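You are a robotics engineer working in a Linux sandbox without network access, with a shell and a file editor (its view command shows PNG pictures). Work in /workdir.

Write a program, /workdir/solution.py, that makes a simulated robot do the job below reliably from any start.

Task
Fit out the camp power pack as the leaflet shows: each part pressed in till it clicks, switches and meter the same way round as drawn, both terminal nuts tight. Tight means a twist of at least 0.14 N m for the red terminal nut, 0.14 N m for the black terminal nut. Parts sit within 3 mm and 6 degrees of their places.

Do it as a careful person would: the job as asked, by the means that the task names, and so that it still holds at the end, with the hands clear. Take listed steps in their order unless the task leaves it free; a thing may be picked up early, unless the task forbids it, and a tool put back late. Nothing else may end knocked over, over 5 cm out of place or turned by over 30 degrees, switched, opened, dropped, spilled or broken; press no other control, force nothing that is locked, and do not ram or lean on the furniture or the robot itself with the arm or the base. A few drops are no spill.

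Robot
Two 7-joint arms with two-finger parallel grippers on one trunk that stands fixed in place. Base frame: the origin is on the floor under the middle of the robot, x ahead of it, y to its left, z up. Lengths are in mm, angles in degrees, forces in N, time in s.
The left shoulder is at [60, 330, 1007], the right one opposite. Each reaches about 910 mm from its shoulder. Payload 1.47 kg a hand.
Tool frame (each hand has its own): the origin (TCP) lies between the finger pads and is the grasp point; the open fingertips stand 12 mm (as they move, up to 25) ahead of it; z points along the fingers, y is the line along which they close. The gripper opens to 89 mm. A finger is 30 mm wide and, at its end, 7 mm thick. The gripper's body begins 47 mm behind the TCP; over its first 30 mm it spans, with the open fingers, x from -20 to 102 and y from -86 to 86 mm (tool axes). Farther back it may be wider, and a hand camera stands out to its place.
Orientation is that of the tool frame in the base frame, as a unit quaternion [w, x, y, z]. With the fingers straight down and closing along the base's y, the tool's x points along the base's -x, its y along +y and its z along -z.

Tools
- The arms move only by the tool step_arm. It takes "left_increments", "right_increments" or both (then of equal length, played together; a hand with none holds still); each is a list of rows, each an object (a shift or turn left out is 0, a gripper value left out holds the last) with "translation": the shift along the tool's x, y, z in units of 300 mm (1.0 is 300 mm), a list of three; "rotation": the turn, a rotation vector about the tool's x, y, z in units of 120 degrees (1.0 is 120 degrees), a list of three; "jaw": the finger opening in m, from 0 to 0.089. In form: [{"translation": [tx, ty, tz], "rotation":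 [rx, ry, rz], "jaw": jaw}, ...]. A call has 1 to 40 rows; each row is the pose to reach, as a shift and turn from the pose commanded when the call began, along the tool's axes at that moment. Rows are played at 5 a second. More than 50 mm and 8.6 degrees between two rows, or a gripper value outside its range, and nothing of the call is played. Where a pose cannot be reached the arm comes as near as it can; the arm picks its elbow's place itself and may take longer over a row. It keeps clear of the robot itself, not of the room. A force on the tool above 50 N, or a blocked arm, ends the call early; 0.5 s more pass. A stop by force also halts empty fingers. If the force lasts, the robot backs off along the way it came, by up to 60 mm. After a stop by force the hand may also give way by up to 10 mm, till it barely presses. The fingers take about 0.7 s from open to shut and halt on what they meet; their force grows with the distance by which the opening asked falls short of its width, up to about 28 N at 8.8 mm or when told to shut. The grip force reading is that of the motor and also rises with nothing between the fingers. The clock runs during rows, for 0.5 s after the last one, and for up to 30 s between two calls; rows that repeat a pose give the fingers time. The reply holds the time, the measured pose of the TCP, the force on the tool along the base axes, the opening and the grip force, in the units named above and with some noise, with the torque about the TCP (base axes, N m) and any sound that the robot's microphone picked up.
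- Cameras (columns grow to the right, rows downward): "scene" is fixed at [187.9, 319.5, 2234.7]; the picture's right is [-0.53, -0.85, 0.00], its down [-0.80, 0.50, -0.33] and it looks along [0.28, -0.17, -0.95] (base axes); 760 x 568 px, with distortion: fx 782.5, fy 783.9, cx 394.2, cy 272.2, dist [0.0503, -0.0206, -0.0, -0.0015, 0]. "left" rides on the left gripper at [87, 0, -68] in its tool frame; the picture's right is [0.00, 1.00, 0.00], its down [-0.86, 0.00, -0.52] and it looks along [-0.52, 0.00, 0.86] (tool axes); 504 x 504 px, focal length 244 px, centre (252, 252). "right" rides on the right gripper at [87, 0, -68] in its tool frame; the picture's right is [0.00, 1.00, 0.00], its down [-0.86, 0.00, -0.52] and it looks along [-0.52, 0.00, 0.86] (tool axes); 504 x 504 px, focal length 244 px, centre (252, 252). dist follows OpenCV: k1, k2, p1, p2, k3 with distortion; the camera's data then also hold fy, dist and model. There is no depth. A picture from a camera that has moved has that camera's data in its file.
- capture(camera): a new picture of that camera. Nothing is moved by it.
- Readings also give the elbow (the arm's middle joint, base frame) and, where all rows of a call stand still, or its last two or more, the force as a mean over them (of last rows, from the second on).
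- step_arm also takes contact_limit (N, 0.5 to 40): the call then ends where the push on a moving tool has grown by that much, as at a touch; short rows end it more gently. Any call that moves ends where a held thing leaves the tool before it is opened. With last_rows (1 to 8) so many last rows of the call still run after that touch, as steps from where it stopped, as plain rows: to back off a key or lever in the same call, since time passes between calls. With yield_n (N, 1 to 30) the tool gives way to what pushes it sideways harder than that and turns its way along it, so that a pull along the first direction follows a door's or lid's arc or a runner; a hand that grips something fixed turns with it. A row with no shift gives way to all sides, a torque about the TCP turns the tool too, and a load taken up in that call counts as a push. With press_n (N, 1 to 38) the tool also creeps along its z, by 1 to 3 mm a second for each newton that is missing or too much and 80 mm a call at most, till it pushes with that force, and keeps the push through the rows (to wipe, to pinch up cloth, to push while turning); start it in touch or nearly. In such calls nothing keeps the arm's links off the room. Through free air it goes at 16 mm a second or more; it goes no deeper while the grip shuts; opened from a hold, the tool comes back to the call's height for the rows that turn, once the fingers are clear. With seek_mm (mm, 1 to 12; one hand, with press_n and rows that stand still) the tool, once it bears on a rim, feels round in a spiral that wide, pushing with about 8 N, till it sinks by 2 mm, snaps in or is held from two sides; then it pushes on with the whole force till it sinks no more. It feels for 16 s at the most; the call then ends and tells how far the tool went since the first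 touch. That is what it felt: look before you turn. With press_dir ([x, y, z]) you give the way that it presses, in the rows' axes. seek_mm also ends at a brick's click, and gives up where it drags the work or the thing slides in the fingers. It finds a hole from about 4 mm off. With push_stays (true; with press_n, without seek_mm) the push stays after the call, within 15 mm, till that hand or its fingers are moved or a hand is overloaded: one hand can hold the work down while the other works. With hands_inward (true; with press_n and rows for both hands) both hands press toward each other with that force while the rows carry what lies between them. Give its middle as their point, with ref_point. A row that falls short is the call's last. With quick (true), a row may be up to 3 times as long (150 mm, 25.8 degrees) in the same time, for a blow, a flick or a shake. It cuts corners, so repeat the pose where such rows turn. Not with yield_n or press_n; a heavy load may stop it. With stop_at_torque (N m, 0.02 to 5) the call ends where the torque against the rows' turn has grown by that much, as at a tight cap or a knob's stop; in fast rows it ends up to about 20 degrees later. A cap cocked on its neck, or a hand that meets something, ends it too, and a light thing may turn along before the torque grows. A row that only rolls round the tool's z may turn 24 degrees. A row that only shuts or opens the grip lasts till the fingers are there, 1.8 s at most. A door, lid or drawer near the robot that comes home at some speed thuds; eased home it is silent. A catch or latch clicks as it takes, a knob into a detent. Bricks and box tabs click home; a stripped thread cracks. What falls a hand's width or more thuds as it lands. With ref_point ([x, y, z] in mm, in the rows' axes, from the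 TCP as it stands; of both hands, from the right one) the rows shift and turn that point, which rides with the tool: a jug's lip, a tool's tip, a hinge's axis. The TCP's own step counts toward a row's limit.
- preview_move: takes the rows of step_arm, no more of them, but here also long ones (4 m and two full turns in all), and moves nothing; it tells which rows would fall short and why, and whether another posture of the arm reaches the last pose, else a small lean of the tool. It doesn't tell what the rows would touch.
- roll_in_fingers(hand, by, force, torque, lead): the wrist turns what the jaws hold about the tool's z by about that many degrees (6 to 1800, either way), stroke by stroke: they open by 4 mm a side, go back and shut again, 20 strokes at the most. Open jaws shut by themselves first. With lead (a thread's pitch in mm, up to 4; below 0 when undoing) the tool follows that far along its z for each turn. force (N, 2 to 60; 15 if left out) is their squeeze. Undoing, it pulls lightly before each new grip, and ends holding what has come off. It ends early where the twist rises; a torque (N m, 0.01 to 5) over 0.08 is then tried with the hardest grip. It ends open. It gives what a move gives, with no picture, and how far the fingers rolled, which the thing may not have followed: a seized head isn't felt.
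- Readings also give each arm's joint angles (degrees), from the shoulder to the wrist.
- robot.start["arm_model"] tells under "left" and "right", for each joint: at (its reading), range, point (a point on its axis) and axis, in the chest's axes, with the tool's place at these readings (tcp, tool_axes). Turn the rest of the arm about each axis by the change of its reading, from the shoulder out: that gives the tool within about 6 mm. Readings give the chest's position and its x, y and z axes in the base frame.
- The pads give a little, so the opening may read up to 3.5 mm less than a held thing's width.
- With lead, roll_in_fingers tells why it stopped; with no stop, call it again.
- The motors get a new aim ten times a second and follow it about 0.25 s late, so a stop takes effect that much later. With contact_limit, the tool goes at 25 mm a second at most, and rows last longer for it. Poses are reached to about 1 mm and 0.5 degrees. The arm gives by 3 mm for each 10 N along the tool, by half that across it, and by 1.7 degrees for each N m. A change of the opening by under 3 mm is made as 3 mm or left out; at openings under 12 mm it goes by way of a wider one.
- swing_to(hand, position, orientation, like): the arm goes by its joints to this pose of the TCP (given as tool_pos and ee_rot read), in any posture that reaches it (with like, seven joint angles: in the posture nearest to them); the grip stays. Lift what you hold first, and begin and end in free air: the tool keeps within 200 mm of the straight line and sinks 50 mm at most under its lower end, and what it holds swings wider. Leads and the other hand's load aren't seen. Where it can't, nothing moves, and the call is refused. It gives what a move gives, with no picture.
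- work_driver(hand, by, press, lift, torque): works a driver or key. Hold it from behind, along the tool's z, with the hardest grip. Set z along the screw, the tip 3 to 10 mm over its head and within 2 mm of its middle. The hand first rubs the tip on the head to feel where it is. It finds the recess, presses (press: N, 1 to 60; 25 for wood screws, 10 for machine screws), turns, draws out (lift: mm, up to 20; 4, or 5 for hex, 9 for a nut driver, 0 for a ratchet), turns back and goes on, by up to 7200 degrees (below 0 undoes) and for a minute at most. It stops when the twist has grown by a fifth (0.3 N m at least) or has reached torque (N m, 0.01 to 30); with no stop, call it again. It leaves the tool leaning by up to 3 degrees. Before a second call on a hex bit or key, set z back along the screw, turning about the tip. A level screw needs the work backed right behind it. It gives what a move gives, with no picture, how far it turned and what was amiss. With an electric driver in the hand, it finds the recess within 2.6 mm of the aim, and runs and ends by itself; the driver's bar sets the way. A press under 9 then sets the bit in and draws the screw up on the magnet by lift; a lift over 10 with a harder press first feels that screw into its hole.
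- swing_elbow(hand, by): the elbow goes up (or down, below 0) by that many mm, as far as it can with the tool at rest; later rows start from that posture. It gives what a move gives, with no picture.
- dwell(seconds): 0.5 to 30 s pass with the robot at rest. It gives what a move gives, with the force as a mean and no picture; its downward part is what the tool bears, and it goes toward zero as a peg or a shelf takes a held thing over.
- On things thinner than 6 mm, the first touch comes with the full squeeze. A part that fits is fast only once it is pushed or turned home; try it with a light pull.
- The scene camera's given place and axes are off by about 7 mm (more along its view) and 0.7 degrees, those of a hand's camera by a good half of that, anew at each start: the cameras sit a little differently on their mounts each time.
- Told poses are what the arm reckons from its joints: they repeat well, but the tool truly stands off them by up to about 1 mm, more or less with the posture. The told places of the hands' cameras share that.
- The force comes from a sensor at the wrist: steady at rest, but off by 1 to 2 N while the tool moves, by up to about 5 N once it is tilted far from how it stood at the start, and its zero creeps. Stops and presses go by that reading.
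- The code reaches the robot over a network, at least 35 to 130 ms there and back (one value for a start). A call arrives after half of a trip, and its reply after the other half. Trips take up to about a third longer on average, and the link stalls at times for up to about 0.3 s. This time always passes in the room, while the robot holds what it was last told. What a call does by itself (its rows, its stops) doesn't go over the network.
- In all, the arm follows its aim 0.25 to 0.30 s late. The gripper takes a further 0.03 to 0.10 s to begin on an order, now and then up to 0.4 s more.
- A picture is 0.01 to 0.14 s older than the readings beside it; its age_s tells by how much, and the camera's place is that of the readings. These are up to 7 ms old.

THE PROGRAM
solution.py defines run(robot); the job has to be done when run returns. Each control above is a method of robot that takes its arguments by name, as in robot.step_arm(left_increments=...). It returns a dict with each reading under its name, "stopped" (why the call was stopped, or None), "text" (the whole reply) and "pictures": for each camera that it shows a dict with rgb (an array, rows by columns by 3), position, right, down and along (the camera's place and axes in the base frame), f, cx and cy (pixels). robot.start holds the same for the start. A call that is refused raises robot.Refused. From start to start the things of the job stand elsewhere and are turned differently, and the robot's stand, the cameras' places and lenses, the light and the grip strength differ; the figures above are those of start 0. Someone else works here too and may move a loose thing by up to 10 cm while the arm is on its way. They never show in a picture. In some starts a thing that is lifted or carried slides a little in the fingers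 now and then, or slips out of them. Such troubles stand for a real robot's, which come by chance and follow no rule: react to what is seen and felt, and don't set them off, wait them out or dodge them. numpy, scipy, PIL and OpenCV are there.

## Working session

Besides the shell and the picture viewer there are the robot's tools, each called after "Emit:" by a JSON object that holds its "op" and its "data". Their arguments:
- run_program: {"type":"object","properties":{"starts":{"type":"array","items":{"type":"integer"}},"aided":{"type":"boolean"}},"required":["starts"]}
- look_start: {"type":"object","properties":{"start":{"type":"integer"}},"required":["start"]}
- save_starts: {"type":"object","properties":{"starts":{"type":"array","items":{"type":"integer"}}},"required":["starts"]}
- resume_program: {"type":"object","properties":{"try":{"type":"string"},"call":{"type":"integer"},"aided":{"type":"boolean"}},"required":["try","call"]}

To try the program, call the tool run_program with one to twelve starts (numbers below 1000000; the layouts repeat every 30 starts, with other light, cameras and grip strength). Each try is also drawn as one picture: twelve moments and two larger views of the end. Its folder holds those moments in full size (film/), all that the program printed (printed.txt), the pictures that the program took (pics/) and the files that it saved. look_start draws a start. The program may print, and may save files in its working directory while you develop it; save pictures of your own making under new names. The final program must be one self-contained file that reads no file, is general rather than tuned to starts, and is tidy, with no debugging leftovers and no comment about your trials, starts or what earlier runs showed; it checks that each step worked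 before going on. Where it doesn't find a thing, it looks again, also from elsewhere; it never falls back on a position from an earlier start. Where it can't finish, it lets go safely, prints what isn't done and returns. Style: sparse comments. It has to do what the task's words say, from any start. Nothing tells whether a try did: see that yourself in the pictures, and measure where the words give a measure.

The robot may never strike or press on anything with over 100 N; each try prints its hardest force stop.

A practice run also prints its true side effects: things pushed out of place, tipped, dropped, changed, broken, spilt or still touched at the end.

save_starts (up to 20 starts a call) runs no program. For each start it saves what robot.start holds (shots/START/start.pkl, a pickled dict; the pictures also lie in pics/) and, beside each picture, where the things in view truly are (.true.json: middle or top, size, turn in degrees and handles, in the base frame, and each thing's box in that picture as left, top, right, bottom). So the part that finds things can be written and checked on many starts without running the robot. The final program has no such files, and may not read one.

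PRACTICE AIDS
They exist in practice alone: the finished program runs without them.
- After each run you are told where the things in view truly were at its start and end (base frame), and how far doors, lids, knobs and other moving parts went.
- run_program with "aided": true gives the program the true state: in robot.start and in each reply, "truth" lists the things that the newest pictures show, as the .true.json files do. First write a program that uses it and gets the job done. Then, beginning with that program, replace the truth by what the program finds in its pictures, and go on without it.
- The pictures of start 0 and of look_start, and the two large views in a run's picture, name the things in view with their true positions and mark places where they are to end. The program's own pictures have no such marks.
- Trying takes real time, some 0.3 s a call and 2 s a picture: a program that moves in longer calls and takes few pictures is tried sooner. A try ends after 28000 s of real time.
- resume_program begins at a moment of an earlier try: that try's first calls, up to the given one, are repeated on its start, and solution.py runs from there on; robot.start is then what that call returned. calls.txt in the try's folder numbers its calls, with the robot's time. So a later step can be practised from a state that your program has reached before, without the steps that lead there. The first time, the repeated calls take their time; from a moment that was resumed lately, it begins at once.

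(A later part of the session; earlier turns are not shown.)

Emit:
{"op": "run_program", "data": {"starts": [70,71,72,73,74,75,76,77,78,79]}}

```text
start 70: the program ran to its end; ended at 1986 s after 1173 calls; force stops 0; side effects: none; picture: runs/033_start70/film.png
truly, at the start (base frame, mm): yellow blade fuse middle [419.0, 238.0, 744.0], turned 148.0 degrees; yellow blade fuse middle [683.0, 183.0, 744.0], turned 119.0 degrees; green blade fuse middle [466.0, -54.0, 744.0], turned -98.0 degrees; orange blade fuse middle [514.0, 423.0, 744.0], turned -128.0 degrees; red blade fuse middle [452.0, -118.0, 744.0], turned 66.0 degrees; blue blade fuse middle [814.0, 89.0, 744.0], turned 165.0 degrees; blue switch module middle [571.0, 295.0, 751.0], turned -169.0 degrees; yellow switch module middle [621.0, 353.0, 751.0], turned -139.0 degrees; green switch module middle [573.0, 477.0, 751.0], turned 15.0 degrees; red switch module middle [432.0, 308.0, 751.0], turned 41.0 degrees; lighter outlet middle [742.0, -527.0, 754.0], turned -112.0 degrees; lighter outlet middle [486.0, -370.0, 754.0], turned 105.0 degrees; usb outlet middle [448.0, -278.0, 754.0], turned 7.0 degrees; volt meter middle [610.0, -306.0, 754.0], turned -107.0 degrees; grey relay middle [749.0, -232.0, 754.0], turned -167.0 degrees; grey relay middle [722.0, -296.0, 754.0], turned -163.0 degrees
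truly, at the end (base frame, mm): yellow blade fuse middle [543.0, 80.0, 824.0], turned -90.0 degrees; yellow blade fuse middle [543.0, 49.0, 824.0], turned 90.0 degrees; green blade fuse middle [543.0, 18.0, 824.0], turned 90.0 degrees; orange blade fuse middle [543.0, -13.0, 824.0], turned 90.0 degrees; red blade fuse middle [543.0, -44.0, 824.0], turned -90.0 degrees; blue blade fuse middle [543.0, -75.0, 824.0], turned 90.0 degrees; blue switch module middle [611.0, 80.0, 823.0], turned -90.0 degrees; yellow switch module middle [611.0, 35.0, 823.0], turned -90.0 degrees; green switch module middle [611.0, -10.0, 823.0], turned -90.0 degrees; red switch module middle [611.0, -55.0, 824.0], turned -89.0 degrees; lighter outlet middle [673.0, 80.0, 823.0], turned -78.0 degrees; lighter outlet middle [673.0, 30.0, 823.0], turned 1.0 degrees; usb outlet middle [673.0, -20.0, 823.0], turned -90.0 degrees; volt meter middle [673.0, -70.0, 823.0], turned -90.0 degrees; grey relay middle [611.0, -165.0, 832.0], turned -91.0 degrees; grey relay middle [611.0, -110.0, 832.0], turned -180.0 degrees
All parts are fitted.
real time 2945

start 71: the program ran to its end; ended at 1882 s after 1095 calls; force stops 0; side effects: none; picture: runs/033_start71/film.png
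truly, at the start (base frame, mm): yellow blade fuse middle [435.0, 224.0, 744.0], turned -169.0 degrees; yellow blade fuse middle [557.0, 139.0, 744.0], turned 136.0 degrees; green blade fuse middle [723.0, 348.0, 744.0], turned 6.0 degrees; orange blade fuse middle [707.0, 454.0, 744.0], turned -120.0 degrees; red blade fuse middle [584.0, 259.0, 744.0], turned -39.0 degrees; blue blade fuse middle [496.0, 431.0, 744.0], turned 164.0 degrees; blue switch module middle [469.0, 104.0, 751.0], turned -19.0 degrees; yellow switch module middle [559.0, 343.0, 751.0], turned -160.0 degrees; green switch module middle [693.0, 173.0, 751.0], turned 107.0 degrees; red switch module middle [615.0, 164.0, 751.0], turned 79.0 degrees; lighter outlet middle [701.0, -250.0, 754.0], turned -114.0 degrees; lighter outlet middle [490.0, -263.0, 754.0], turned 0.0 degrees; usb outlet middle [618.0, -268.0, 754.0], turned -83.0 degrees; volt meter middle [430.0, 6.0, 754.0], turned -178.0 degrees; grey relay middle [464.0, -316.0, 754.0], turned -168.0 degrees; grey relay middle [761.0, -411.0, 754.0], turned 164.0 degrees
truly, at the end (base frame, mm): yellow blade fuse middle [543.0, 80.0, 824.0], turned -89.0 degrees; yellow blade fuse middle [543.0, 49.0, 824.0], turned 90.0 degrees; green blade fuse middle [543.0, 18.0, 824.0], turned 89.0 degrees; orange blade fuse middle [543.0, -13.0, 824.0], turned 90.0 degrees; red blade fuse middle [543.0, -44.0, 824.0], turned 90.0 degrees; blue blade fuse middle [543.0, -75.0, 824.0], turned 90.0 degrees; blue switch module middle [611.0, 80.0, 823.0], turned -90.0 degrees; yellow switch module middle [611.0, 35.0, 823.0], turned -90.0 degrees; green switch module middle [611.0, -10.0, 823.0], turned -90.0 degrees; red switch module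 middle [611.0, -55.0, 823.0], turned -90.0 degrees; lighter outlet middle [673.0, 30.0, 823.0], turned -125.0 degrees; lighter outlet middle [673.0, 80.0, 823.0], turned 62.0 degrees; usb outlet middle [673.0, -20.0, 823.0], turned 90.0 degrees; volt meter middle [673.0, -70.0, 823.0], turned -90.0 degrees; grey relay middle [611.0, -110.0, 832.0], turned -180.0 degrees; grey relay middle [611.0, -165.0, 832.0], turned -90.0 degrees
All parts are fitted.
real time 2829

start 72: the program ran to its end; ended at 2083 s after 1265 calls; force stops 0; side effects: none; picture: runs/033_start72/film.png
truly, at the start (base frame, mm): yellow blade fuse middle [428.0, 471.0, 744.0], turned -85.0 degrees; yellow blade fuse middle [445.0, 412.0, 744.0], turned 171.0 degrees; green blade fuse middle [430.0, 103.0, 744.0], turned -72.0 degrees; orange blade fuse middle [484.0, 236.0, 744.0], turned -90.0 degrees; red blade fuse middle [763.0, 495.0, 744.0], turned 7.0 degrees; blue blade fuse middle [504.0, 534.0, 744.0], turned 160.0 degrees; blue switch module middle [787.0, 16.0, 751.0], turned 164.0 degrees; yellow switch module middle [748.0, 121.0, 751.0], turned 170.0 degrees; green switch module middle [571.0, 584.0, 751.0], turned -1.0 degrees; red switch module middle [611.0, 297.0, 751.0], turned 66.0 degrees; lighter outlet middle [627.0, -232.0, 754.0], turned -126.0 degrees; lighter outlet middle [452.0, -269.0, 754.0], turned 67.0 degrees; usb outlet middle [486.0, -406.0, 754.0], turned -16.0 degrees; volt meter middle [441.0, -135.0, 754.0], turned 158.0 degrees; grey relay middle [716.0, -178.0, 754.0], turned 159.0 degrees; grey relay middle [737.0, -95.0, 754.0], turned -92.0 degrees
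truly, at the end (base frame, mm): yellow blade fuse middle [543.0, 149.0, 824.0], turned 90.0 degrees; yellow blade fuse middle [543.0, 180.0, 824.0], turned 89.0 degrees; green blade fuse middle [543.0, 118.0, 824.0], turned -91.0 degrees; orange blade fuse middle [543.0, 87.0, 824.0], turned 89.0 degrees; red blade fuse middle [543.0, 56.0, 824.0], turned 89.0 degrees; blue blade fuse middle [543.0, 25.0, 824.0], turned 89.0 degrees; blue switch module middle [611.0, 180.0, 823.0], turned -91.0 degrees; yellow switch module middle [611.0, 135.0, 823.0], turned -90.0 degrees; green switch module middle [611.0, 90.0, 823.0], turned -90.0 degrees; red switch module middle [611.0, 45.0, 824.0], turned -91.0 degrees; lighter outlet middle [673.0, 130.0, 823.0], turned 161.0 degrees; lighter outlet middle [673.0, 180.0, 823.0], turned 97.0 degrees; usb outlet middle [673.0, 80.0, 823.0], turned -89.0 degrees; volt meter middle [673.0, 30.0, 823.0], turned -90.0 degrees; grey relay middle [611.0, -10.0, 832.0], turned 179.0 degrees; grey relay middle [611.0, -65.0, 832.0], turned -91.0 degrees
black nut: the black nut slipped out of the fingers
yellow switch: the yellow switch slid in the fingers
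green switch: the green switch slipped out of the fingers
All parts are fitted.
real time 3026

start 73: the program ran to its end; ended at 2802 s after 1803 calls; force stops 0; side effects: pack switch yellow on the floor; picture: runs/033_start73/film.png
truly, at the start (base frame, mm): yellow blade fuse middle [682.0, 462.0, 744.0], turned -72.0 degrees; yellow blade fuse middle [553.0, 214.0, 744.0], turned -82.0 degrees; green blade fuse middle [710.0, 549.0, 744.0], turned -43.0 degrees; orange blade fuse middle [562.0, 564.0, 744.0], turned 3.0 degrees; red blade fuse middle [505.0, 305.0, 744.0], turned -9.0 degrees; blue blade fuse middle [560.0, 144.0, 744.0], turned 110.0 degrees; blue switch module middle [859.0, 62.0, 751.0], turned -27.0 degrees; yellow switch module middle [525.0, 406.0, 751.0], turned -54.0 degrees; green switch module middle [674.0, 303.0, 751.0], turned 140.0 degrees; red switch module middle [542.0, 325.0, 751.0], turned -18.0 degrees; lighter outlet middle [511.0, -138.0, 754.0], turned -167.0 degrees; lighter outlet middle [750.0, -181.0, 754.0], turned 104.0 degrees; usb outlet middle [570.0, -430.0, 754.0], turned -102.0 degrees; volt meter middle [579.0, -169.0, 754.0], turned 3.0 degrees; grey relay middle [609.0, -242.0, 754.0], turned 110.0 degrees; grey relay middle [856.0, -32.0, 754.0], turned -145.0 degrees
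truly, at the end (base frame, mm): yellow blade fuse middle [643.0, 180.0, 824.0], turned 90.0 degrees; yellow blade fuse middle [643.0, 149.0, 824.0], turned -91.0 degrees; green blade fuse middle [643.0, 118.0, 824.0], turned 90.0 degrees; orange blade fuse middle [643.0, 87.0, 824.0], turned 90.0 degrees; red blade fuse middle [643.0, 56.0, 824.0], turned 90.0 degrees; blue blade fuse middle [643.0, 25.0, 824.0], turned -91.0 degrees; blue switch module middle [711.0, 180.0, 824.0], turned -90.0 degrees; yellow switch module middle [359.0, 52.0, 11.0], turned 102.0 degrees; green switch module middle [711.0, 90.0, 823.0], turned -89.0 degrees; red switch module middle [711.0, 45.0, 823.0], turned -90.0 degrees; lighter outlet middle [773.0, 180.0, 823.0], turned -139.0 degrees; lighter outlet middle [773.0, 130.0, 823.0], turned -105.0 degrees; usb outlet middle [773.0, 80.0, 823.0], turned -90.0 degrees; volt meter middle [773.0, 30.0, 823.0], turned -90.0 degrees; grey relay middle [711.0, -10.0, 832.0], turned -90.0 degrees; grey relay middle [711.0, -65.0, 832.0], turned -91.0 degrees
black lighter outlet: the fingers did not close as expected on the black lighter outlet
black lighter outlet: the black lighter outlet slipped out of the fingers
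yellow switch: the yellow switch slipped out of the fingers
GAVE UP yellow switch Lost('the yellow switch is not to be seen')
blue fuse: the blue fuse slipped out of the fingers
All parts are fitted.
real time 3969

start 74: the program ran to its end; ended at 1956 s after 1180 calls; force stops 0; side effects: none; picture: runs/033_start74/film.png
truly, at the start (base frame, mm): yellow blade fuse middle [560.0, 94.0, 744.0], turned -91.0 degrees; yellow blade fuse middle [268.0, 349.0, 744.0], turned -150.0 degrees; green blade fuse middle [314.0, -24.0, 744.0], turned 26.0 degrees; orange blade fuse middle [376.0, 377.0, 744.0], turned 116.0 degrees; red blade fuse middle [550.0, 289.0, 744.0], turned -86.0 degrees; blue blade fuse middle [303.0, 77.0, 744.0], turned 92.0 degrees; blue switch module middle [259.0, 174.0, 751.0], turned -5.0 degrees; yellow switch module middle [486.0, 359.0, 751.0], turned -149.0 degrees; green switch module middle [636.0, -24.0, 751.0], turned 87.0 degrees; red switch module middle [594.0, 172.0, 751.0], turned 138.0 degrees; lighter outlet middle [308.0, -256.0, 754.0], turned -121.0 degrees; lighter outlet middle [617.0, -118.0, 754.0], turned 91.0 degrees; usb outlet middle [286.0, -441.0, 754.0], turned -28.0 degrees; volt meter middle [304.0, -188.0, 754.0], turned 57.0 degrees; grey relay middle [400.0, -488.0, 754.0], turned 23.0 degrees; grey relay middle [592.0, -403.0, 754.0], turned 21.0 degrees
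truly, at the end (base frame, mm): yellow blade fuse middle [393.0, 30.0, 824.0], turned -90.0 degrees; yellow blade fuse middle [393.0, -1.0, 824.0], turned 90.0 degrees; green blade fuse middle [393.0, -32.0, 824.0], turned 90.0 degrees; orange blade fuse middle [393.0, -63.0, 824.0], turned 90.0 degrees; red blade fuse middle [393.0, -94.0, 824.0], turned 90.0 degrees; blue blade fuse middle [393.0, -125.0, 824.0], turned 90.0 degrees; blue switch module middle [461.0, 30.0, 823.0], turned -90.0 degrees; yellow switch module middle [461.0, -15.0, 823.0], turned -90.0 degrees; green switch module middle [461.0, -60.0, 824.0], turned -90.0 degrees; red switch module middle [461.0, -105.0, 823.0], turned -91.0 degrees; lighter outlet middle [523.0, -20.0, 823.0], turned -98.0 degrees; lighter outlet middle [523.0, 30.0, 822.0], turned 105.0 degrees; usb outlet middle [523.0, -70.0, 823.0], turned 90.0 degrees; volt meter middle [523.0, -120.0, 823.0], turned -90.0 degrees; grey relay middle [461.0, -215.0, 832.0], turned 179.0 degrees; grey relay middle [461.0, -160.0, 832.0], turned -180.0 degrees
blue switch: the fingers did not close as expected on the blue switch
blue switch: the fingers did not close as expected on the blue switch
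All parts are fitted.
real time 3174

start 75: the program ran to its end; ended at 2494 s after 1627 calls; force stops 0; side effects: none; picture: runs/033_start75/film.png
truly, at the start (base frame, mm): yellow blade fuse middle [538.0, 72.0, 744.0], turned -27.0 degrees; yellow blade fuse middle [872.0, 337.0, 744.0], turned -113.0 degrees; green blade fuse middle [863.0, 72.0, 744.0], turned -111.0 degrees; orange blade fuse middle [803.0, 590.0, 744.0], turned 79.0 degrees; red blade fuse middle [558.0, 202.0, 744.0], turned 42.0 degrees; blue blade fuse middle [648.0, 289.0, 744.0], turned 111.0 degrees; blue switch module middle [597.0, 537.0, 751.0], turned 45.0 degrees; yellow switch module middle [665.0, 469.0, 751.0], turned -173.0 degrees; green switch module middle [536.0, 273.0, 751.0], turned 100.0 degrees; red switch module middle [834.0, 425.0, 751.0], turned 53.0 degrees; lighter outlet middle [629.0, -184.0, 754.0], turned -126.0 degrees; lighter outlet middle [541.0, -95.0, 754.0], turned 128.0 degrees; usb outlet middle [576.0, -336.0, 754.0], turned -99.0 degrees; volt meter middle [532.0, 13.0, 754.0], turned -88.0 degrees; grey relay middle [635.0, -468.0, 754.0], turned -14.0 degrees; grey relay middle [725.0, -161.0, 754.0], turned 115.0 degrees
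truly, at the end (base frame, mm): yellow blade fuse middle [643.0, 180.0, 824.0], turned -90.0 degrees; yellow blade fuse middle [643.0, 149.0, 824.0], turned 90.0 degrees; green blade fuse middle [643.0, 118.0, 824.0], turned -90.0 degrees; orange blade fuse middle [643.0, 87.0, 824.0], turned 90.0 degrees; red blade fuse middle [643.0, 56.0, 824.0], turned -90.0 degrees; blue blade fuse middle [643.0, 25.0, 824.0], turned 90.0 degrees; blue switch module middle [711.0, 180.0, 823.0], turned -90.0 degrees; yellow switch module middle [711.0, 135.0, 823.0], turned -90.0 degrees; green switch module middle [711.0, 90.0, 823.0], turned -90.0 degrees; red switch module middle [711.0, 45.0, 823.0], turned -90.0 degrees; lighter outlet middle [773.0, 130.0, 823.0], turned -98.0 degrees; lighter outlet middle [773.0, 180.0, 823.0], turned 113.0 degrees; usb outlet middle [773.0, 80.0, 823.0], turned -90.0 degrees; volt meter middle [773.0, 30.0, 823.0], turned -89.0 degrees; grey relay middle [711.0, -10.0, 832.0], turned -90.0 degrees; grey relay middle [711.0, -65.0, 832.0], turned 0.0 degrees
grey relay: the grey relay slid in the fingers
green fuse: the green fuse slid in the fingers
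All parts are fitted.
real time 3603

start 76: the program ran to its end; ended at 2234 s after 1368 calls; force stops 1, the hardest at 50 N; side effects: none; picture: runs/033_start76/film.png
truly, at the start (base frame, mm): yellow blade fuse middle [481.0, 228.0, 744.0], turned -12.0 degrees; yellow blade fuse middle [723.0, 373.0, 744.0], turned -45.0 degrees; green blade fuse middle [663.0, 360.0, 744.0], turned 92.0 degrees; orange blade fuse middle [631.0, 120.0, 744.0], turned 83.0 degrees; red blade fuse middle [495.0, 55.0, 744.0], turned 106.0 degrees; blue blade fuse middle [629.0, 211.0, 744.0], turned 156.0 degrees; blue switch module middle [584.0, 424.0, 751.0], turned -144.0 degrees; yellow switch module middle [646.0, 450.0, 751.0], turned 144.0 degrees; green switch module middle [497.0, -12.0, 751.0], turned -69.0 degrees; red switch module middle [479.0, 117.0, 751.0], turned -90.0 degrees; lighter outlet middle [718.0, -304.0, 754.0], turned 82.0 degrees; lighter outlet middle [610.0, -523.0, 754.0], turned 151.0 degrees; usb outlet middle [619.0, -362.0, 754.0], turned 102.0 degrees; volt meter middle [742.0, -599.0, 754.0], turned 69.0 degrees; grey relay middle [721.0, -403.0, 754.0], turned -98.0 degrees; grey relay middle [663.0, -433.0, 754.0], turned 9.0 degrees
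truly, at the end (base frame, mm): yellow blade fuse middle [593.0, -1.0, 824.0], turned 91.0 degrees; yellow blade fuse middle [593.0, 30.0, 824.0], turned 89.0 degrees; green blade fuse middle [593.0, -32.0, 824.0], turned 90.0 degrees; orange blade fuse middle [593.0, -63.0, 824.0], turned 91.0 degrees; red blade fuse middle [593.0, -94.0, 824.0], turned 90.0 degrees; blue blade fuse middle [593.0, -125.0, 824.0], turned 90.0 degrees; blue switch module middle [661.0, 30.0, 824.0], turned -90.0 degrees; yellow switch module middle [661.0, -15.0, 823.0], turned -90.0 degrees; green switch module middle [661.0, -60.0, 823.0], turned -90.0 degrees; red switch module middle [661.0, -105.0, 823.0], turned -90.0 degrees; lighter outlet middle [723.0, -20.0, 823.0], turned 60.0 degrees; lighter outlet middle [723.0, 30.0, 823.0], turned -93.0 degrees; usb outlet middle [723.0, -70.0, 823.0], turned 90.0 degrees; volt meter middle [723.0, -120.0, 823.0], turned -90.0 degrees; grey relay middle [661.0, -215.0, 832.0], turned -1.0 degrees; grey relay middle [661.0, -160.0, 832.0], turned -90.0 degrees
orange fuse: the orange fuse is not home
clear cover: the clear cover is not home
red key: the arm refused the swing
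All parts are fitted.
real time 3337

start 77: the program ran to its end; ended at 1881 s after 1155 calls; force stops 1, the hardest at 50 N; side effects: none; picture: runs/033_start77/film.png
truly, at the start (base frame, mm): yellow blade fuse middle [264.0, -49.0, 744.0], turned 52.0 degrees; yellow blade fuse middle [234.0, 132.0, 744.0], turned 143.0 degrees; green blade fuse middle [542.0, 238.0, 744.0], turned -159.0 degrees; orange blade fuse middle [237.0, 283.0, 744.0], turned -5.0 degrees; red blade fuse middle [569.0, 48.0, 744.0], turned 125.0 degrees; blue blade fuse middle [296.0, 443.0, 744.0], turned -165.0 degrees; blue switch module middle [419.0, 298.0, 751.0], turned 80.0 degrees; yellow switch module middle [241.0, 74.0, 751.0], turned 116.0 degrees; green switch module middle [521.0, 455.0, 751.0], turned 127.0 degrees; red switch module middle [410.0, 444.0, 751.0], turned 34.0 degrees; lighter outlet middle [588.0, -449.0, 754.0], turned 129.0 degrees; lighter outlet middle [463.0, -353.0, 754.0], turned -163.0 degrees; usb outlet middle [282.0, -459.0, 754.0], turned -103.0 degrees; volt meter middle [230.0, 14.0, 754.0], turned 12.0 degrees; grey relay middle [480.0, -259.0, 754.0], turned 125.0 degrees; grey relay middle [390.0, -274.0, 754.0], turned -167.0 degrees
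truly, at the end (base frame, mm): yellow blade fuse middle [343.0, 49.0, 824.0], turned 90.0 degrees; yellow blade fuse middle [343.0, 80.0, 824.0], turned -90.0 degrees; green blade fuse middle [343.0, 18.0, 824.0], turned 90.0 degrees; orange blade fuse middle [343.0, -13.0, 824.0], turned 90.0 degrees; red blade fuse middle [343.0, -44.0, 824.0], turned 90.0 degrees; blue blade fuse middle [343.0, -75.0, 824.0], turned 90.0 degrees; blue switch module middle [411.0, 80.0, 823.0], turned -90.0 degrees; yellow switch module middle [411.0, 35.0, 823.0], turned -90.0 degrees; green switch module middle [411.0, -10.0, 823.0], turned -89.0 degrees; red switch module middle [411.0, -55.0, 823.0], turned -90.0 degrees; lighter outlet middle [473.0, 30.0, 823.0], turned 177.0 degrees; lighter outlet middle [473.0, 80.0, 823.0], turned -118.0 degrees; usb outlet middle [473.0, -20.0, 823.0], turned -90.0 degrees; volt meter middle [473.0, -70.0, 823.0], turned -91.0 degrees; grey relay middle [411.0, -110.0, 832.0], turned 90.0 degrees; grey relay middle [411.0, -165.0, 832.0], turned 90.0 degrees
red nut: the fingers did not close as expected on the red nut
grey relay: the grey relay slid in the fingers
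All parts are fitted.
real time 2768

start 78: the program ran to its end; ended at 1798 s after 1077 calls; force stops 0; side effects: none; picture: runs/033_start78/film.png
truly, at the start (base frame, mm): yellow blade fuse middle [624.0, 361.0, 744.0], turned 16.0 degrees; yellow blade fuse middle [346.0, 215.0, 744.0], turned 160.0 degrees; green blade fuse middle [392.0, 354.0, 744.0], turned -120.0 degrees; orange blade fuse middle [718.0, 394.0, 744.0], turned -139.0 degrees; red blade fuse middle [720.0, 272.0, 744.0], turned 170.0 degrees; blue blade fuse middle [517.0, 306.0, 744.0], turned 102.0 degrees; blue switch module middle [551.0, 446.0, 751.0], turned -123.0 degrees; yellow switch module middle [423.0, 614.0, 751.0], turned 47.0 degrees; green switch module middle [404.0, 145.0, 751.0], turned 61.0 degrees; red switch module middle [483.0, 626.0, 751.0], turned -39.0 degrees; lighter outlet middle [391.0, 80.0, 754.0], turned -149.0 degrees; lighter outlet middle [660.0, -100.0, 754.0], turned 28.0 degrees; usb outlet middle [731.0, -271.0, 754.0], turned 80.0 degrees; volt meter middle [499.0, -403.0, 754.0], turned 94.0 degrees; grey relay middle [554.0, -192.0, 754.0], turned 121.0 degrees; grey relay middle [481.0, -254.0, 754.0], turned -151.0 degrees
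truly, at the end (base frame, mm): yellow blade fuse middle [493.0, 230.0, 824.0], turned 90.0 degrees; yellow blade fuse middle [493.0, 199.0, 824.0], turned -90.0 degrees; green blade fuse middle [493.0, 168.0, 824.0], turned 90.0 degrees; orange blade fuse middle [493.0, 137.0, 824.0], turned 90.0 degrees; red blade fuse middle [493.0, 106.0, 824.0], turned 90.0 degrees; blue blade fuse middle [493.0, 75.0, 824.0], turned 90.0 degrees; blue switch module middle [561.0, 230.0, 823.0], turned -90.0 degrees; yellow switch module middle [561.0, 185.0, 823.0], turned -91.0 degrees; green switch module middle [561.0, 140.0, 823.0], turned -91.0 degrees; red switch module middle [561.0, 95.0, 823.0], turned -90.0 degrees; lighter outlet middle [623.0, 230.0, 823.0], turned -162.0 degrees; lighter outlet middle [623.0, 180.0, 823.0], turned 43.0 degrees; usb outlet middle [623.0, 130.0, 823.0], turned 90.0 degrees; volt meter middle [623.0, 80.0, 823.0], turned -91.0 degrees; grey relay middle [561.0, -15.0, 832.0], turned 89.0 degrees; grey relay middle [561.0, 40.0, 832.0], turned -180.0 degrees
All parts are fitted.
real time 2710

start 79: the program ran to its end; ended at 1849 s after 1114 calls; force stops 0; side effects: none; picture: runs/033_start79/film.png
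truly, at the start (base frame, mm): yellow blade fuse middle [269.0, 201.0, 744.0], turned 71.0 degrees; yellow blade fuse middle [433.0, 411.0, 744.0], turned -1.0 degrees; green blade fuse middle [233.0, 482.0, 744.0], turned 94.0 degrees; orange blade fuse middle [520.0, 249.0, 744.0], turned 27.0 degrees; red blade fuse middle [367.0, 290.0, 744.0], turned -20.0 degrees; blue blade fuse middle [565.0, 367.0, 744.0], turned -62.0 degrees; blue switch module middle [225.0, 395.0, 751.0], turned 69.0 degrees; yellow switch module middle [558.0, 303.0, 751.0], turned -49.0 degrees; green switch module middle [557.0, 102.0, 751.0], turned 23.0 degrees; red switch module middle [231.0, 319.0, 751.0], turned 32.0 degrees; lighter outlet middle [280.0, -418.0, 754.0], turned -140.0 degrees; lighter outlet middle [303.0, -284.0, 754.0], turned -170.0 degrees; usb outlet middle [230.0, -90.0, 754.0], turned -54.0 degrees; volt meter middle [621.0, -207.0, 754.0], turned 164.0 degrees; grey relay middle [562.0, 21.0, 754.0], turned 55.0 degrees; grey relay middle [241.0, -300.0, 754.0], turned -33.0 degrees
truly, at the end (base frame, mm): yellow blade fuse middle [343.0, 149.0, 824.0], turned -90.0 degrees; yellow blade fuse middle [343.0, 180.0, 824.0], turned 90.0 degrees; green blade fuse middle [343.0, 118.0, 824.0], turned 90.0 degrees; orange blade fuse middle [343.0, 87.0, 824.0], turned 90.0 degrees; red blade fuse middle [343.0, 56.0, 824.0], turned 89.0 degrees; blue blade fuse middle [343.0, 25.0, 824.0], turned 90.0 degrees; blue switch module middle [411.0, 180.0, 823.0], turned -90.0 degrees; yellow switch module middle [411.0, 135.0, 823.0], turned -91.0 degrees; green switch module middle [411.0, 90.0, 824.0], turned -90.0 degrees; red switch module middle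 [411.0, 45.0, 824.0], turned -90.0 degrees; lighter outlet middle [473.0, 130.0, 823.0], turned -95.0 degrees; lighter outlet middle [473.0, 180.0, 823.0], turned 162.0 degrees; usb outlet middle [473.0, 80.0, 823.0], turned -90.0 degrees; volt meter middle [473.0, 30.0, 823.0], turned -90.0 degrees; grey relay middle [411.0, -10.0, 832.0], turned 90.0 degrees; grey relay middle [411.0, -65.0, 832.0], turned 180.0 degrees
All parts are fitted.
real time 2788
```

```bash
cd /workdir; cat dev/ev.sh; ls runs/033_start73 runs/033_start73/film | head -40; grep -n -E "^STEP|TROUBLE|GATHER|GAVE|CRASH" runs/033_start73/trace.txt | cut -c1-160 | head -40
```

```text
#!/bin/bash
# events only
grep -vE "^   [0-9]+ |^     twist|^(TAKE|FIT|CLOSE_IN|HAND_OVER)$|^$" /workdir/runs/$1/trace.txt | sed -E 's/ \([0-9.]+s\)$//; s/ +/ /g; s/\[ /[/g; s/ \]/]/g'
runs/033_start73:
calls.txt
film
film.png
log.pkl
pics
printed.txt
solution.py
states.pkl
trace.txt

runs/033_start73/film:
00_0s.png
01_52s.png
02_166s.png
03_258s.png
04_396s.png
05_748s.png
06_924s.png
07_1262s.png
08_1578s.png
09_1949s.png
10_2656s.png
11_2802s.png
53:STEP 0 red nut call 70 t=98
313:STEP 1 black nut call 281 t=450
499:STEP 2 black lighter outlet call 430 t=698
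540:STEP 3 black lighter outlet call 458 t=740
556:TROUBLE in take: the fingers did not close as expected on the black lighter outlet
582:TROUBLE in lay_down: the black lighter outlet slipped out of the fingers
586:GATHER [('black lighter outlet', array([547., -46., 832.]))]
644:STEP 4 blue USB outlet call 533 t=860
712:STEP 5 white volt meter call 586 t=935
768:STEP 6 blue switch call 629 t=988
928:STEP 7 yellow switch call 750 t=1179
971:TROUBLE in hand_over: the yellow switch slipped out of the fingers
974:GATHER [('yellow switch', array([541.,  14., 898.]))]
1199:TROUBLE in close_in: the yellow switch is not to be seen
1200:TROUBLE in step: the yellow switch is not to be seen
1201:GAVE UP Traceback (most recent call last):
1225:STEP 8 green switch call 1059 t=1661
1304:STEP 9 red switch call 1121 t=1769
1392:STEP 10 grey relay call 1191 t=1878
1448:STEP 11 grey relay call 1236 t=1944
1582:STEP 12 yellow fuse call 1340 t=2106
1643:STEP 13 yellow fuse call 1389 t=2170
1745:STEP 14 green fuse call 1468 t=2289
1808:STEP 15 orange fuse call 1517 t=2359
1876:STEP 16 red fuse call 1572 t=2450
1955:STEP 17 blue fuse call 1635 t=2545
1976:TROUBLE in lay_down: the blue fuse slipped out of the fingers
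1979:GATHER [('blue fuse', array([617., 594., 917.]))]
2052:STEP 18 clear cover call 1710 t=2670
2104:STEP 19 red key call 1749 t=2726
```

```bash
cd /workdir; grep -c CRASH runs/033_*/trace.txt; grep -n -E "^STEP 1[589]|TROUBLE|GATHER|GAVE|RETAKE|PUSH_HOME|PRESSED|SEATED|LOW|PULL_OUT|SEEK|WRIGGLE" runs/033_start76/trace.txt | awk '/STEP 15/{f=1} f' | cut -c1-160 | head -90
```

```text
runs/033_start70/trace.txt:0
runs/033_start71/trace.txt:0
runs/033_start72/trace.txt:0
runs/033_start73/trace.txt:0
runs/033_start74/trace.txt:0
runs/033_start75/trace.txt:0
runs/033_start76/trace.txt:0
runs/033_start77/trace.txt:0
runs/033_start78/trace.txt:0
runs/033_start79/trace.txt:0
1134:STEP 15 orange fuse call 915 t=1524
1177:PRESSED False 7N h=7.4 (0.0s)
1185:PRESSED False 27N h=5.0 (0.0s)
1190:SEEK False (0.0s)
1191:SEATED True False err [ 0.9 -0.4  5.6] [-0.7  0.1 -1.8] F=1 (0.0s)
1194:PUSH_HOME
1207:PRESSED False 44N  (0.0s)
1211:TROUBLE in fit: the orange fuse is not home
1214:GATHER [('orange fuse', array([592., -64., 806.]))]
1230:RETAKE
1238:PULL_OUT True (0.0s)
1274:PRESSED False 7N h=13.1 (0.0s)
1277:SEEK True (0.0s)
1281:PRESSED False 8N h=7.2 (0.0s)
1289:PRESSED False 28N h=5.2 (0.0s)
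1295:SEEK False (0.0s)
1296:SEATED True False err [-0.4 -0.   5.6] [-0.1 -0.2  0.9] F=1 (0.1s)
1299:PUSH_HOME
1308:PRESSED True 28N  (0.0s)
1354:PRESSED False 6N h=11.8 (0.0s)
1357:SEEK True (0.0s)
1361:PRESSED False 7N h=6.5 (0.0s)
1368:PRESSED True 21N h=0.3 (0.0s)
1369:SEATED True True err [-0.6  0.2 -0.2] [0.6 0.2 0.1] F=21 (0.0s)
1417:PRESSED False 7N h=11.9 (0.0s)
1420:SEEK True (0.0s)
1424:PRESSED False 7N h=5.6 (0.0s)
1429:PRESSED True 15N h=1.4 (0.0s)
1430:SEATED True True err [-0.3  0.4  0.8] [ 1.4  1.8 -0. ] F=15 (0.0s)
1434:STEP 18 clear cover call 1152 t=1912
1459:PRESSED False 4N h=3.7 (0.0s)
1467:PRESSED False 28N h=2.8 (0.0s)
1468:WRIGGLE
1476:PRESSED False 9N h=2.8 (0.0s)
1484:PRESSED False 27N h=2.2 (0.0s)
1485:SEATED True False err [-2.2 -0.3  1.5] [-0.6 -0.8 -0. ] F=27 (0.1s)
1490:PUSH_HOME
1505:PRESSED False 1N  (0.0s)
1507:TROUBLE in fit: the clear cover is not home
1512:GATHER [('clear cover', array([592., -47., 824.]))]
1528:RETAKE
1537:PULL_OUT True (0.0s)
1574:PRESSED False 6N h=4.4 (0.0s)
1582:PRESSED False 27N h=3.5 (0.0s)
1583:WRIGGLE
1591:PRESSED False 7N h=2.0 (0.0s)
1595:PRESSED True 18N h=0.9 (0.0s)
1596:SEATED True True err [2.5 0.6 1.2] [-0.   0.8 -0.1] F=18 (0.1s)
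1600:STEP 19 red key call 1283 t=2121
1622:TROUBLE in hand_over: the arm refused the swing
1683:PRESSED False 7N h=2.2 (0.0s)
1690:PRESSED True 27N h=0.9 (0.0s)
1691:SEATED True True err [-0.  -0.7  0.4] [ 0.2 -0.2  0.1] F=27 (0.0s)
```

```bash
cd /workdir; sed -n '928,990p' runs/033_start73/trace.txt | cut -c1-170; sed -n '1484,1510p' runs/033_start76/trace.txt | cut -c1-150; for r in runs/033_*; do echo $r $(grep -c "PRESSED True" $r/trace.txt) $(grep -E "^LOW" $r/trace.txt | cut -d' ' -f2) $(awk '/twist/{t=$2} /^LOW/{print t}' $r/trace.txt); done
```

```text
STEP 7 yellow switch call 750 t=1179

CLOSE_IN
PLAN 7.9 yellow switch left at [525. 405. 751.] lean 0 w32 o46 snug=True to [533.  49. 749.] (2.8s)
   751 [1183|1830]  l  p=[712.4, 179.8, 902.0] f=[0.2, -0.8, 0.3] o=46.1/0.0 q=[12, 47, 2, 58, -2, 76, -76]  
   752 [1186|1832] swing l  p=[521.5, 410.2, 841.9] f=[0.4, -0.8, 0.3] o=46.1/0.0 q=[-9, 10, -1, 127, 0, 43, -64]  
   754 picture #64 left
CONFIRM* yellow switch True  fit 0.71 moved [0.2 0.7] 0.9
TAKE
   755 [1190|1836]  l  p=[521.2, 412.4, 812.6] f=[0.2, -0.8, 0.4] o=46.1/0.0 q=[-9, 13, -1, 128, 0, 38, -65]  
   756 [1192|1837]  l {'contact_limit': 5.0} p=[520.8, 411.0, 767.3] f=[0.4, -0.7, 0.6] o=46.1/0.1 q=[-9, 20, -1, 129, 0, 31, -66]  
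   757 [1194|1839]  l  p=[520.8, 411.0, 767.4] f=[0.1, -0.8, 0.8] o=32.0/27.6 q=[-9, 20, -1, 129, 0, 31, -66]  
   758 [1195|1841]  l  p=[520.9, 411.2, 812.5] f=[0.2, -0.7, 0.0] o=32.0/28.2 q=[-9, 13, -1, 128, 0, 38, -66]  
LAY_DOWN
   759 [1196|1842]  l  p=[520.9, 411.2, 876.8] f=[0.3, -0.7, 0.1] o=32.0/27.8 q=[-9, 6, -1, 125, 0, 48, -66]  
   760 [1198|1846] swing l  p=[554.0, 49.4, 876.7] f=[0.2, -0.7, 0.1] o=32.0/27.5 q=[28, 24, 2, 101, -1, 55, -150]  
   761 [1200|1847]  l  p=[555.2, 49.4, 817.4] f=[0.2, -0.9, 0.8] o=32.0/28.4 q=[27, 29, 3, 104, -2, 47, -149]  
   763 picture #65 left
LOCATE 0 [-0.8 -0.  -0.4] [ 0.   0.1 -0. ]
   764 [1204|1854]  l {'contact_limit': 4.0} p=[555.3, 49.2, 767.2] f=[0.4, -0.7, 1.0] o=32.0/28.3 q=[27, 34, 3, 104, -3, 41, -148] TOUCH 
   765 [1205|1855]  l  p=[555.3, 49.2, 767.2] f=[0.4, -0.8, 0.5] o=46.1/0.1 q=[27, 34, 3, 104, -3, 41, -148]  
   766 [1206|1856]  l  p=[554.7, 49.7, 842.4] f=[0.1, -0.8, 0.3] o=46.1/0.0 q=[26, 27, 4, 103, -3, 51, -149]  
   768 picture #66 left
CONFIRM* yellow switch True  fit 0.67 moved [ 0.4 -1.6] 0.9
CLOSE_IN
PLAN 3.0 yellow switch right at [550.  48. 751.] lean 0 w26 o40 snug=True to None (0.0s)
   769 [1210|1860]  l  p=[554.8, 49.8, 887.2] f=[0.2, -1.1, 0.5] o=46.1/0.1 q=[25, 23, 5, 100, -2, 57, -149]  
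   770 [1213|1862] swing l  p=[250.1, 610.2, 1059.6] f=[0.3, -0.8, 0.4] o=46.1/0.0 q=[-55, -27, -1, 128, 0, 80, 0]  
   771 [1214|1863]  r  p=[250.1, -610.2, 1060.5] f=[0.1, 0.0, 0.3] o=40.0/0.0 q=[-55, -28, -1, 128, 0, 80, 0]  
   772 [1218|1866] swing r  p=[529.8, 48.3, 977.0] f=[0.4, -0.4, 0.3] o=40.0/0.1 q=[36, 26, 3, 80, -2, 74, -141]  
   773 [1220|1867]  r  p=[530.0, 46.8, 843.0] f=[0.3, -0.1, 0.7] o=40.0/0.1 q=[37, 33, 2, 93, -1, 55, -141]  
   775 picture #67 right
CONFIRM* yellow switch True  fit 0.71 moved [-0.9  1.8] 0.0
TAKE
   776 [1222|1869]  r  p=[529.4, 49.4, 811.3] f=[0.2, -0.1, 0.4] o=40.0/0.1 q=[37, 36, 2, 94, -2, 51, -141]  
   777 [1224|1871]  r {'contact_limit': 5.0} p=[528.5, 48.9, 767.2] f=[0.2, -0.4, 0.8] o=40.0/0.0 q=[37, 40, 2, 94, -2, 46, -140]  
   778 [1225|1872]  r  p=[528.4, 48.8, 767.3] f=[0.1, -0.3, 0.9] o=26.0/27.9 q=[37, 40, 2, 95, -2, 46, -141]  
   779 [1227|1874]  r  p=[528.3, 48.8, 813.0] f=[0.4, -0.3, 0.4] o=26.0/27.9 q=[36, 35, 3, 94, -2, 51, -140]  
HAND_OVER
   780 [1228|1876]  r  p=[528.1, 47.8, 902.6] f=[0.3, -0.6, -0.1] o=26.0/28.6 q=[37, 29, 2, 89, -1, 63, -141]  
   781 [1230|1878] swing r  p=[540.5, 13.6, 898.3] f=[0.3, -1.2, 0.4] o=13.9/0.0 q=[38, 25, 0, 96, -5, 57, -107] stopped (right hand): the held thing left the tool; the c
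   782 [1231|1879]  r  p=[540.6, 13.5, 898.4] f=[0.3, -0.7, 0.3] o=0.0/22.6 q=[38, 25, 0, 96, -5, 57, -107]  
   783 [1232|1880]  r  p=[540.6, 13.5, 898.3] f=[0.4, -0.5, 0.2] o=8.0/0.0 q=[38, 25, 0, 96, -5, 57, -107]  
TROUBLE in hand_over: the yellow switch slipped out of the fingers
RECOVER
   784 [1235|1882] swing r  p=[249.9, -609.9, 1059.9] f=[0.5, -0.2, 0.5] o=8.0/0.0 q=[-55, -28, 0, 128, 0, 80, 0]  
GATHER [('yellow switch', array([541.,  14., 898.]))]
FIND_PACK_AGAIN
   785 [1238|1884] swing l  p=[670.4, 62.8, 1122.0] f=[0.4, -1.1, 0.2] o=46.1/0.1 q=[22, 14, 1, 85, 0, 50, 1]  
   786 [1239|1885]  l  p=[670.4, 64.3, 1123.1] f=[0.5, -1.0, 0.6] o=88.4/0.1 q=[22, 14, 1, 86, -1, 49, 0]  
   788 picture #68 left
   789 [1243|1889] swing l  p=[249.9, 610.2, 1059.0] f=[0.4, -1.0, 0.3] o=88.4/0.0 q=[-55, -28, 0, 128, 0, 80, 1]  
PACK 0.84 [ 0.1  0.1 -0.1] [ 0. -0. -0.] (0.1s)
PACK 0.84 [ 0.1  0.1 -0.4] [-0.  0.  0.] (0.1s)
LOOK_AT
   790 [1247|1893] swing l  p=[620.6, 32.0, 963.7] f=[0.4, -0.8, 0.5] o=88.4/0.1 q=[28, 14, 0, 113, 0, 22, 0]  
   792 picture #69 left
   793 [1251|1897] swing l  p=[666.7, 17.4, 968.4] f=[0.0, -1.0, 0.5] o=88.4/0.1 q=[31, 40, -2, 62, -7, 72, 54]  
   795 picture #70 left
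   796 [1255|1900] swing l  p=[657.9, 1.4, 968.9] f=[0.1, -1.0, 0.4] o=88.4/0.1 q=[24, 40, 4, 62, 6, 72, -53]  
   798 picture #71 left
LOOK_AT
   799 [1259|1904] swing l  p=[507.3, 35.2, 937.4] f=[0.4, -1.2, 0.6] o=88.4/0.1 q=[36, -1, -3, 136, 0, 13, 0]  
PRESSED False 27N h=2.2 (0.0s)
SEATED True False err [-2.2 -0.3  1.5] [-0.6 -0.8 -0. ] F=27 (0.1s)
   1192 [1971|2966]  l  p=[592.5, -42.4, 864.6] f=[-0.3, 1.3, 4.2] o=42.8/28.2 q=[24, 34, 8, 91, 16, 47, -70]  
   1193 [1972|2969]  l  p=[593.0, -41.9, 864.7] f=[-0.9, 0.7, 2.3] o=42.8/28.2 q=[24, 34, 8, 91, 16, 47, -70]  
   1194 [1974|2971]  l  p=[593.1, -41.9, 863.7] f=[0.2, 0.3, -0.7] o=51.1/0.0 q=[24, 35, 8, 90, 15, 47, -69]  
   1195 [1975|2972]  l  p=[593.3, -41.0, 913.8] f=[0.4, 0.6, -1.1] o=51.1/0.0 q=[24, 31, 8, 88, 15, 53, -68]  
PUSH_HOME
   1196 [1976|2973]  l  p=[592.7, -41.6, 914.1] f=[0.5, 0.0, -0.8] o=0.0/22.0 q=[24, 31, 8, 87, 14, 53, -67]  
   1197 [1977|2974]  l  p=[593.0, -53.5, 892.2] f=[0.2, 0.3, -0.6] o=0.0/21.8 q=[25, 34, 8, 87, 14, 51, -67]  
   1198 [1979|2976]  l {'contact_limit': 4.0} p=[593.1, -53.3, 879.1] f=[0.2, 0.3, 0.5] o=0.0/22.0 q=[25, 34, 8, 88, 14, 49, -67] TOUCH 
   1199 [1980|2978]  l  p=[593.0, -53.3, 878.8] f=[0.2, 0.7, 8.7] o=0.0/22.0 q=[25, 34, 8, 88, 14, 49, -67]  
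   1200 [1981|2981]  l  p=[592.9, -53.3, 878.6] f=[1.3, 0.0, 16.7] o=0.0/21.1 q=[25, 34, 9, 88, 14, 48, -67]  
   1201 [1982|2983]  l  p=[592.9, -53.2, 878.6] f=[1.2, 0.2, 24.4] o=0.0/21.8 q=[25, 34, 9, 88, 14, 49, -67]  
   1202 [1984|2986]  l  p=[592.9, -53.3, 878.5] f=[0.5, 0.1, 29.3] o=0.0/22.1 q=[25, 34, 9, 88, 14, 49, -67]  
   1203 [1985|2988]  l  p=[592.8, -53.2, 878.5] f=[-0.1, 1.3, 33.7] o=0.0/21.7 q=[25, 34, 9, 88, 14, 48, -67]  
   1204 [1986|2991]  l  p=[592.9, -53.4, 878.4] f=[-0.9, 1.4, 38.5] o=0.0/22.1 q=[25, 34, 8, 88, 14, 49, -67]  
   1205 [1988|2995]  l  p=[593.0, -53.2, 879.6] f=[0.6, 0.3, -0.1] o=0.0/21.9 q=[25, 34, 9, 88, 14, 48, -66] stopped in row 3 (left hand): the arm was
   1206 [1989|2997]  l {'contact_limit': 4.0} p=[593.4, -53.6, 879.3] f=[0.4, 0.5, 1.2] o=0.0/21.6 q=[25, 34, 9, 88, 14, 48, -66] TOUCH 
   1207 [1990|3000]  l  p=[593.5, -53.6, 878.3] f=[-1.8, 1.3, 36.5] o=0.0/21.9 q=[25, 34, 9, 88, 13, 48, -66]  
   1208 [1992|3004]  l  p=[593.1, -53.4, 879.2] f=[0.6, 0.3, 0.3] o=0.0/22.4 q=[25, 34, 9, 88, 13, 48, -66] stopped in row 3 (left hand): the arm was 
   1209 [1993|3006]  l {'contact_limit': 4.0} p=[593.5, -53.6, 879.1] f=[0.3, 0.3, 0.3] o=0.0/22.2 q=[25, 34, 9, 88, 13, 48, -66] TOUCH 
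PRESSED False 1N  (0.0s)
   1210 [1994|3008]  l  p=[593.8, -54.0, 919.7] f=[0.8, 0.3, -0.6] o=0.0/22.3 q=[24, 32, 9, 85, 12, 54, -64]  
TROUBLE in fit: the clear cover is not home
RECOVER
   1211 [1996|3010]  l  p=[553.8, -25.1, 1118.1] f=[0.2, 0.4, -0.5] o=0.0/21.9 q=[22, 19, 10, 71, 11, 79, -59]  
   1212 [2000|3013] swing l  p=[251.0, 610.3, 1120.4] f=[0.1, 0.6, -0.5] o=0.0/22.6 q=[-54, -26, -2, 116, 0, 90, 1]  
runs/033_start70 18 True True 0.24 0.32
runs/033_start71 18 True True 0.40 0.26
runs/033_start72 18 True True 0.57 0.48
runs/033_start73 17 True True 0.47 0.49
runs/033_start74 18 True True 0.28 0.25
runs/033_start75 17 True True 0.26 0.42
runs/033_start76 18 True True 0.40 0.52
runs/033_start77 18 True True 0.29 0.47
runs/033_start78 18 True True 0.44 0.22
runs/033_start79 18 True True 0.38 0.38
```

```bash
cd /workdir; python - <<'E'
from PIL import Image
import glob
print(Image.open('runs/033_start70/film.png').size, Image.open(sorted(glob.glob('runs/033_start70/film/*'))[-1]).size)
E
ls runs/033_start70/pics | tail -3
```

```text
(1280, 1000) (640, 400)
995_right.png
999_right.json
999_right.png
```

View /workdir/runs/033_start76/film.png

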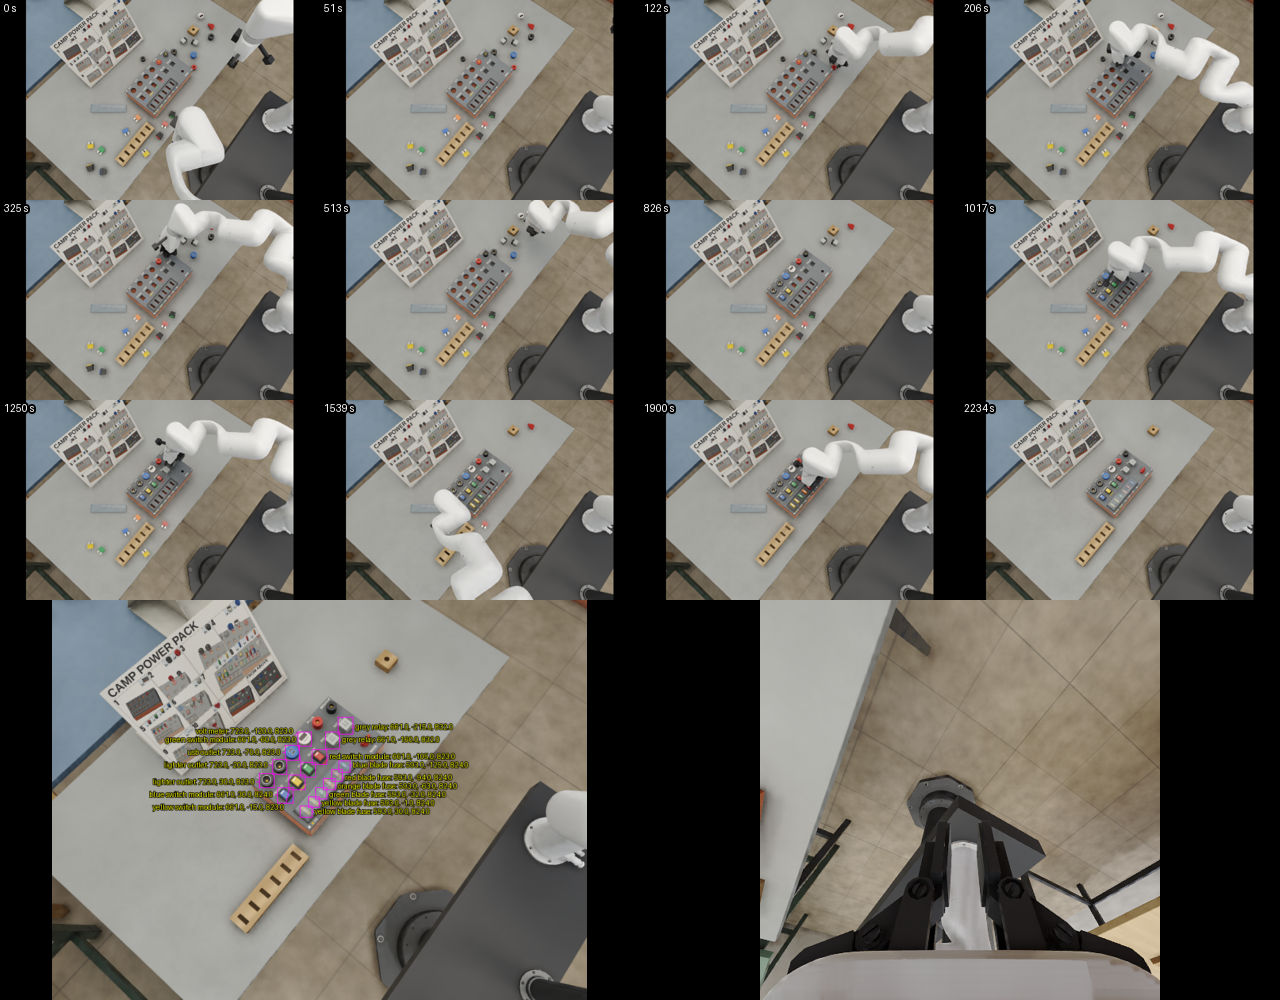

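```bash
cd /workdir; grep -E "^STEP|SEATED" runs/033_start75/trace.txt | cut -c1-60 | paste - - | head -30; grep -c "snap" runs/033_start75/trace.txt
```

```text
STEP 0 red nut call 64 t=86	STEP 1 black nut call 278 t=436
STEP 2 black lighter outlet call 435 t=698	SEATED True True err [ 2.2  0.2 -1.6] [-0.   0.6 -0.1] F=17 
STEP 3 black lighter outlet call 463 t=737	SEATED True False err [ 1.9  0.4 -0.7] [ 0.1  0.3 -0. ] F=27
STEP 4 blue USB outlet call 503 t=788	SEATED True True err [ 1.8  0.5 -1.4] [-0.1  0.5 -0.1] F=20 
STEP 5 white volt meter call 555 t=861	SEATED True True err [ 2.2  0.8 -1.9] [-0.4  0.4 -0. ] F=21 
STEP 6 blue switch call 590 t=907	SEATED True True err [ 0.9 -0.4 -0.9] [-0.3 -1.2  0.1] F=19 
STEP 7 yellow switch call 659 t=1015	SEATED True True err [ 1.4 -0.6 -1.3] [-0.3  0.2 -0.2] F=16 
STEP 8 green switch call 728 t=1120	SEATED True False err [-0.2  0.1  4. ] [1.3 0.5 0.5] F=0 (0.
STEP 9 red switch call 792 t=1230	SEATED True False err [0.4 0.3 4. ] [1.4 0.3 0.3] F=0 (0.1s)
STEP 10 grey relay call 874 t=1363	SEATED True True err [ 0.6  0.8 -0.3] [ 0.1  0.2 -0.2] F=21 
STEP 11 grey relay call 917 t=1424	SEATED True True err [ 1.2  0.5 -1.7] [-0.   0.2 -0.2] F=21 
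STEP 12 yellow fuse call 992 t=1540	SEATED True True err [ 0.8  0.6 -3.2] [ 0.  -0.1 -0.3] F=22 
STEP 13 yellow fuse call 1037 t=1604	SEATED True True err [ 2.4  1.  -2. ] [-0.1 -0.3  0.1] F=23 
STEP 14 green fuse call 1101 t=1695	SEATED True True err [-0.4  0.9  0.2] [ 0.4 -0.5 -0.4] F=0 (
STEP 15 orange fuse call 1328 t=2065	SEATED True True err [-0.2  0.7  0.1] [-0.1 -0.2  0.6] F=23 
STEP 16 red fuse call 1398 t=2165	SEATED True True err [-0.2  0.4  0.5] [0.3 1.3 0.1] F=16 (0.
STEP 17 blue fuse call 1461 t=2263	SEATED True False err [-0.2 -0.7  2.6] [ 0.  -0.2  0.5] F=28
STEP 18 clear cover call 1536 t=2363	SEATED True True err [ 2.7 -0.1 -0.6] [0.  0.5 0. ] F=20 (0.
STEP 19 red key call 1564 t=2406	SEATED True True err [ 1.5  0.6 -1.9] [-1.4 -0.6  0.1] F=22 
18
```

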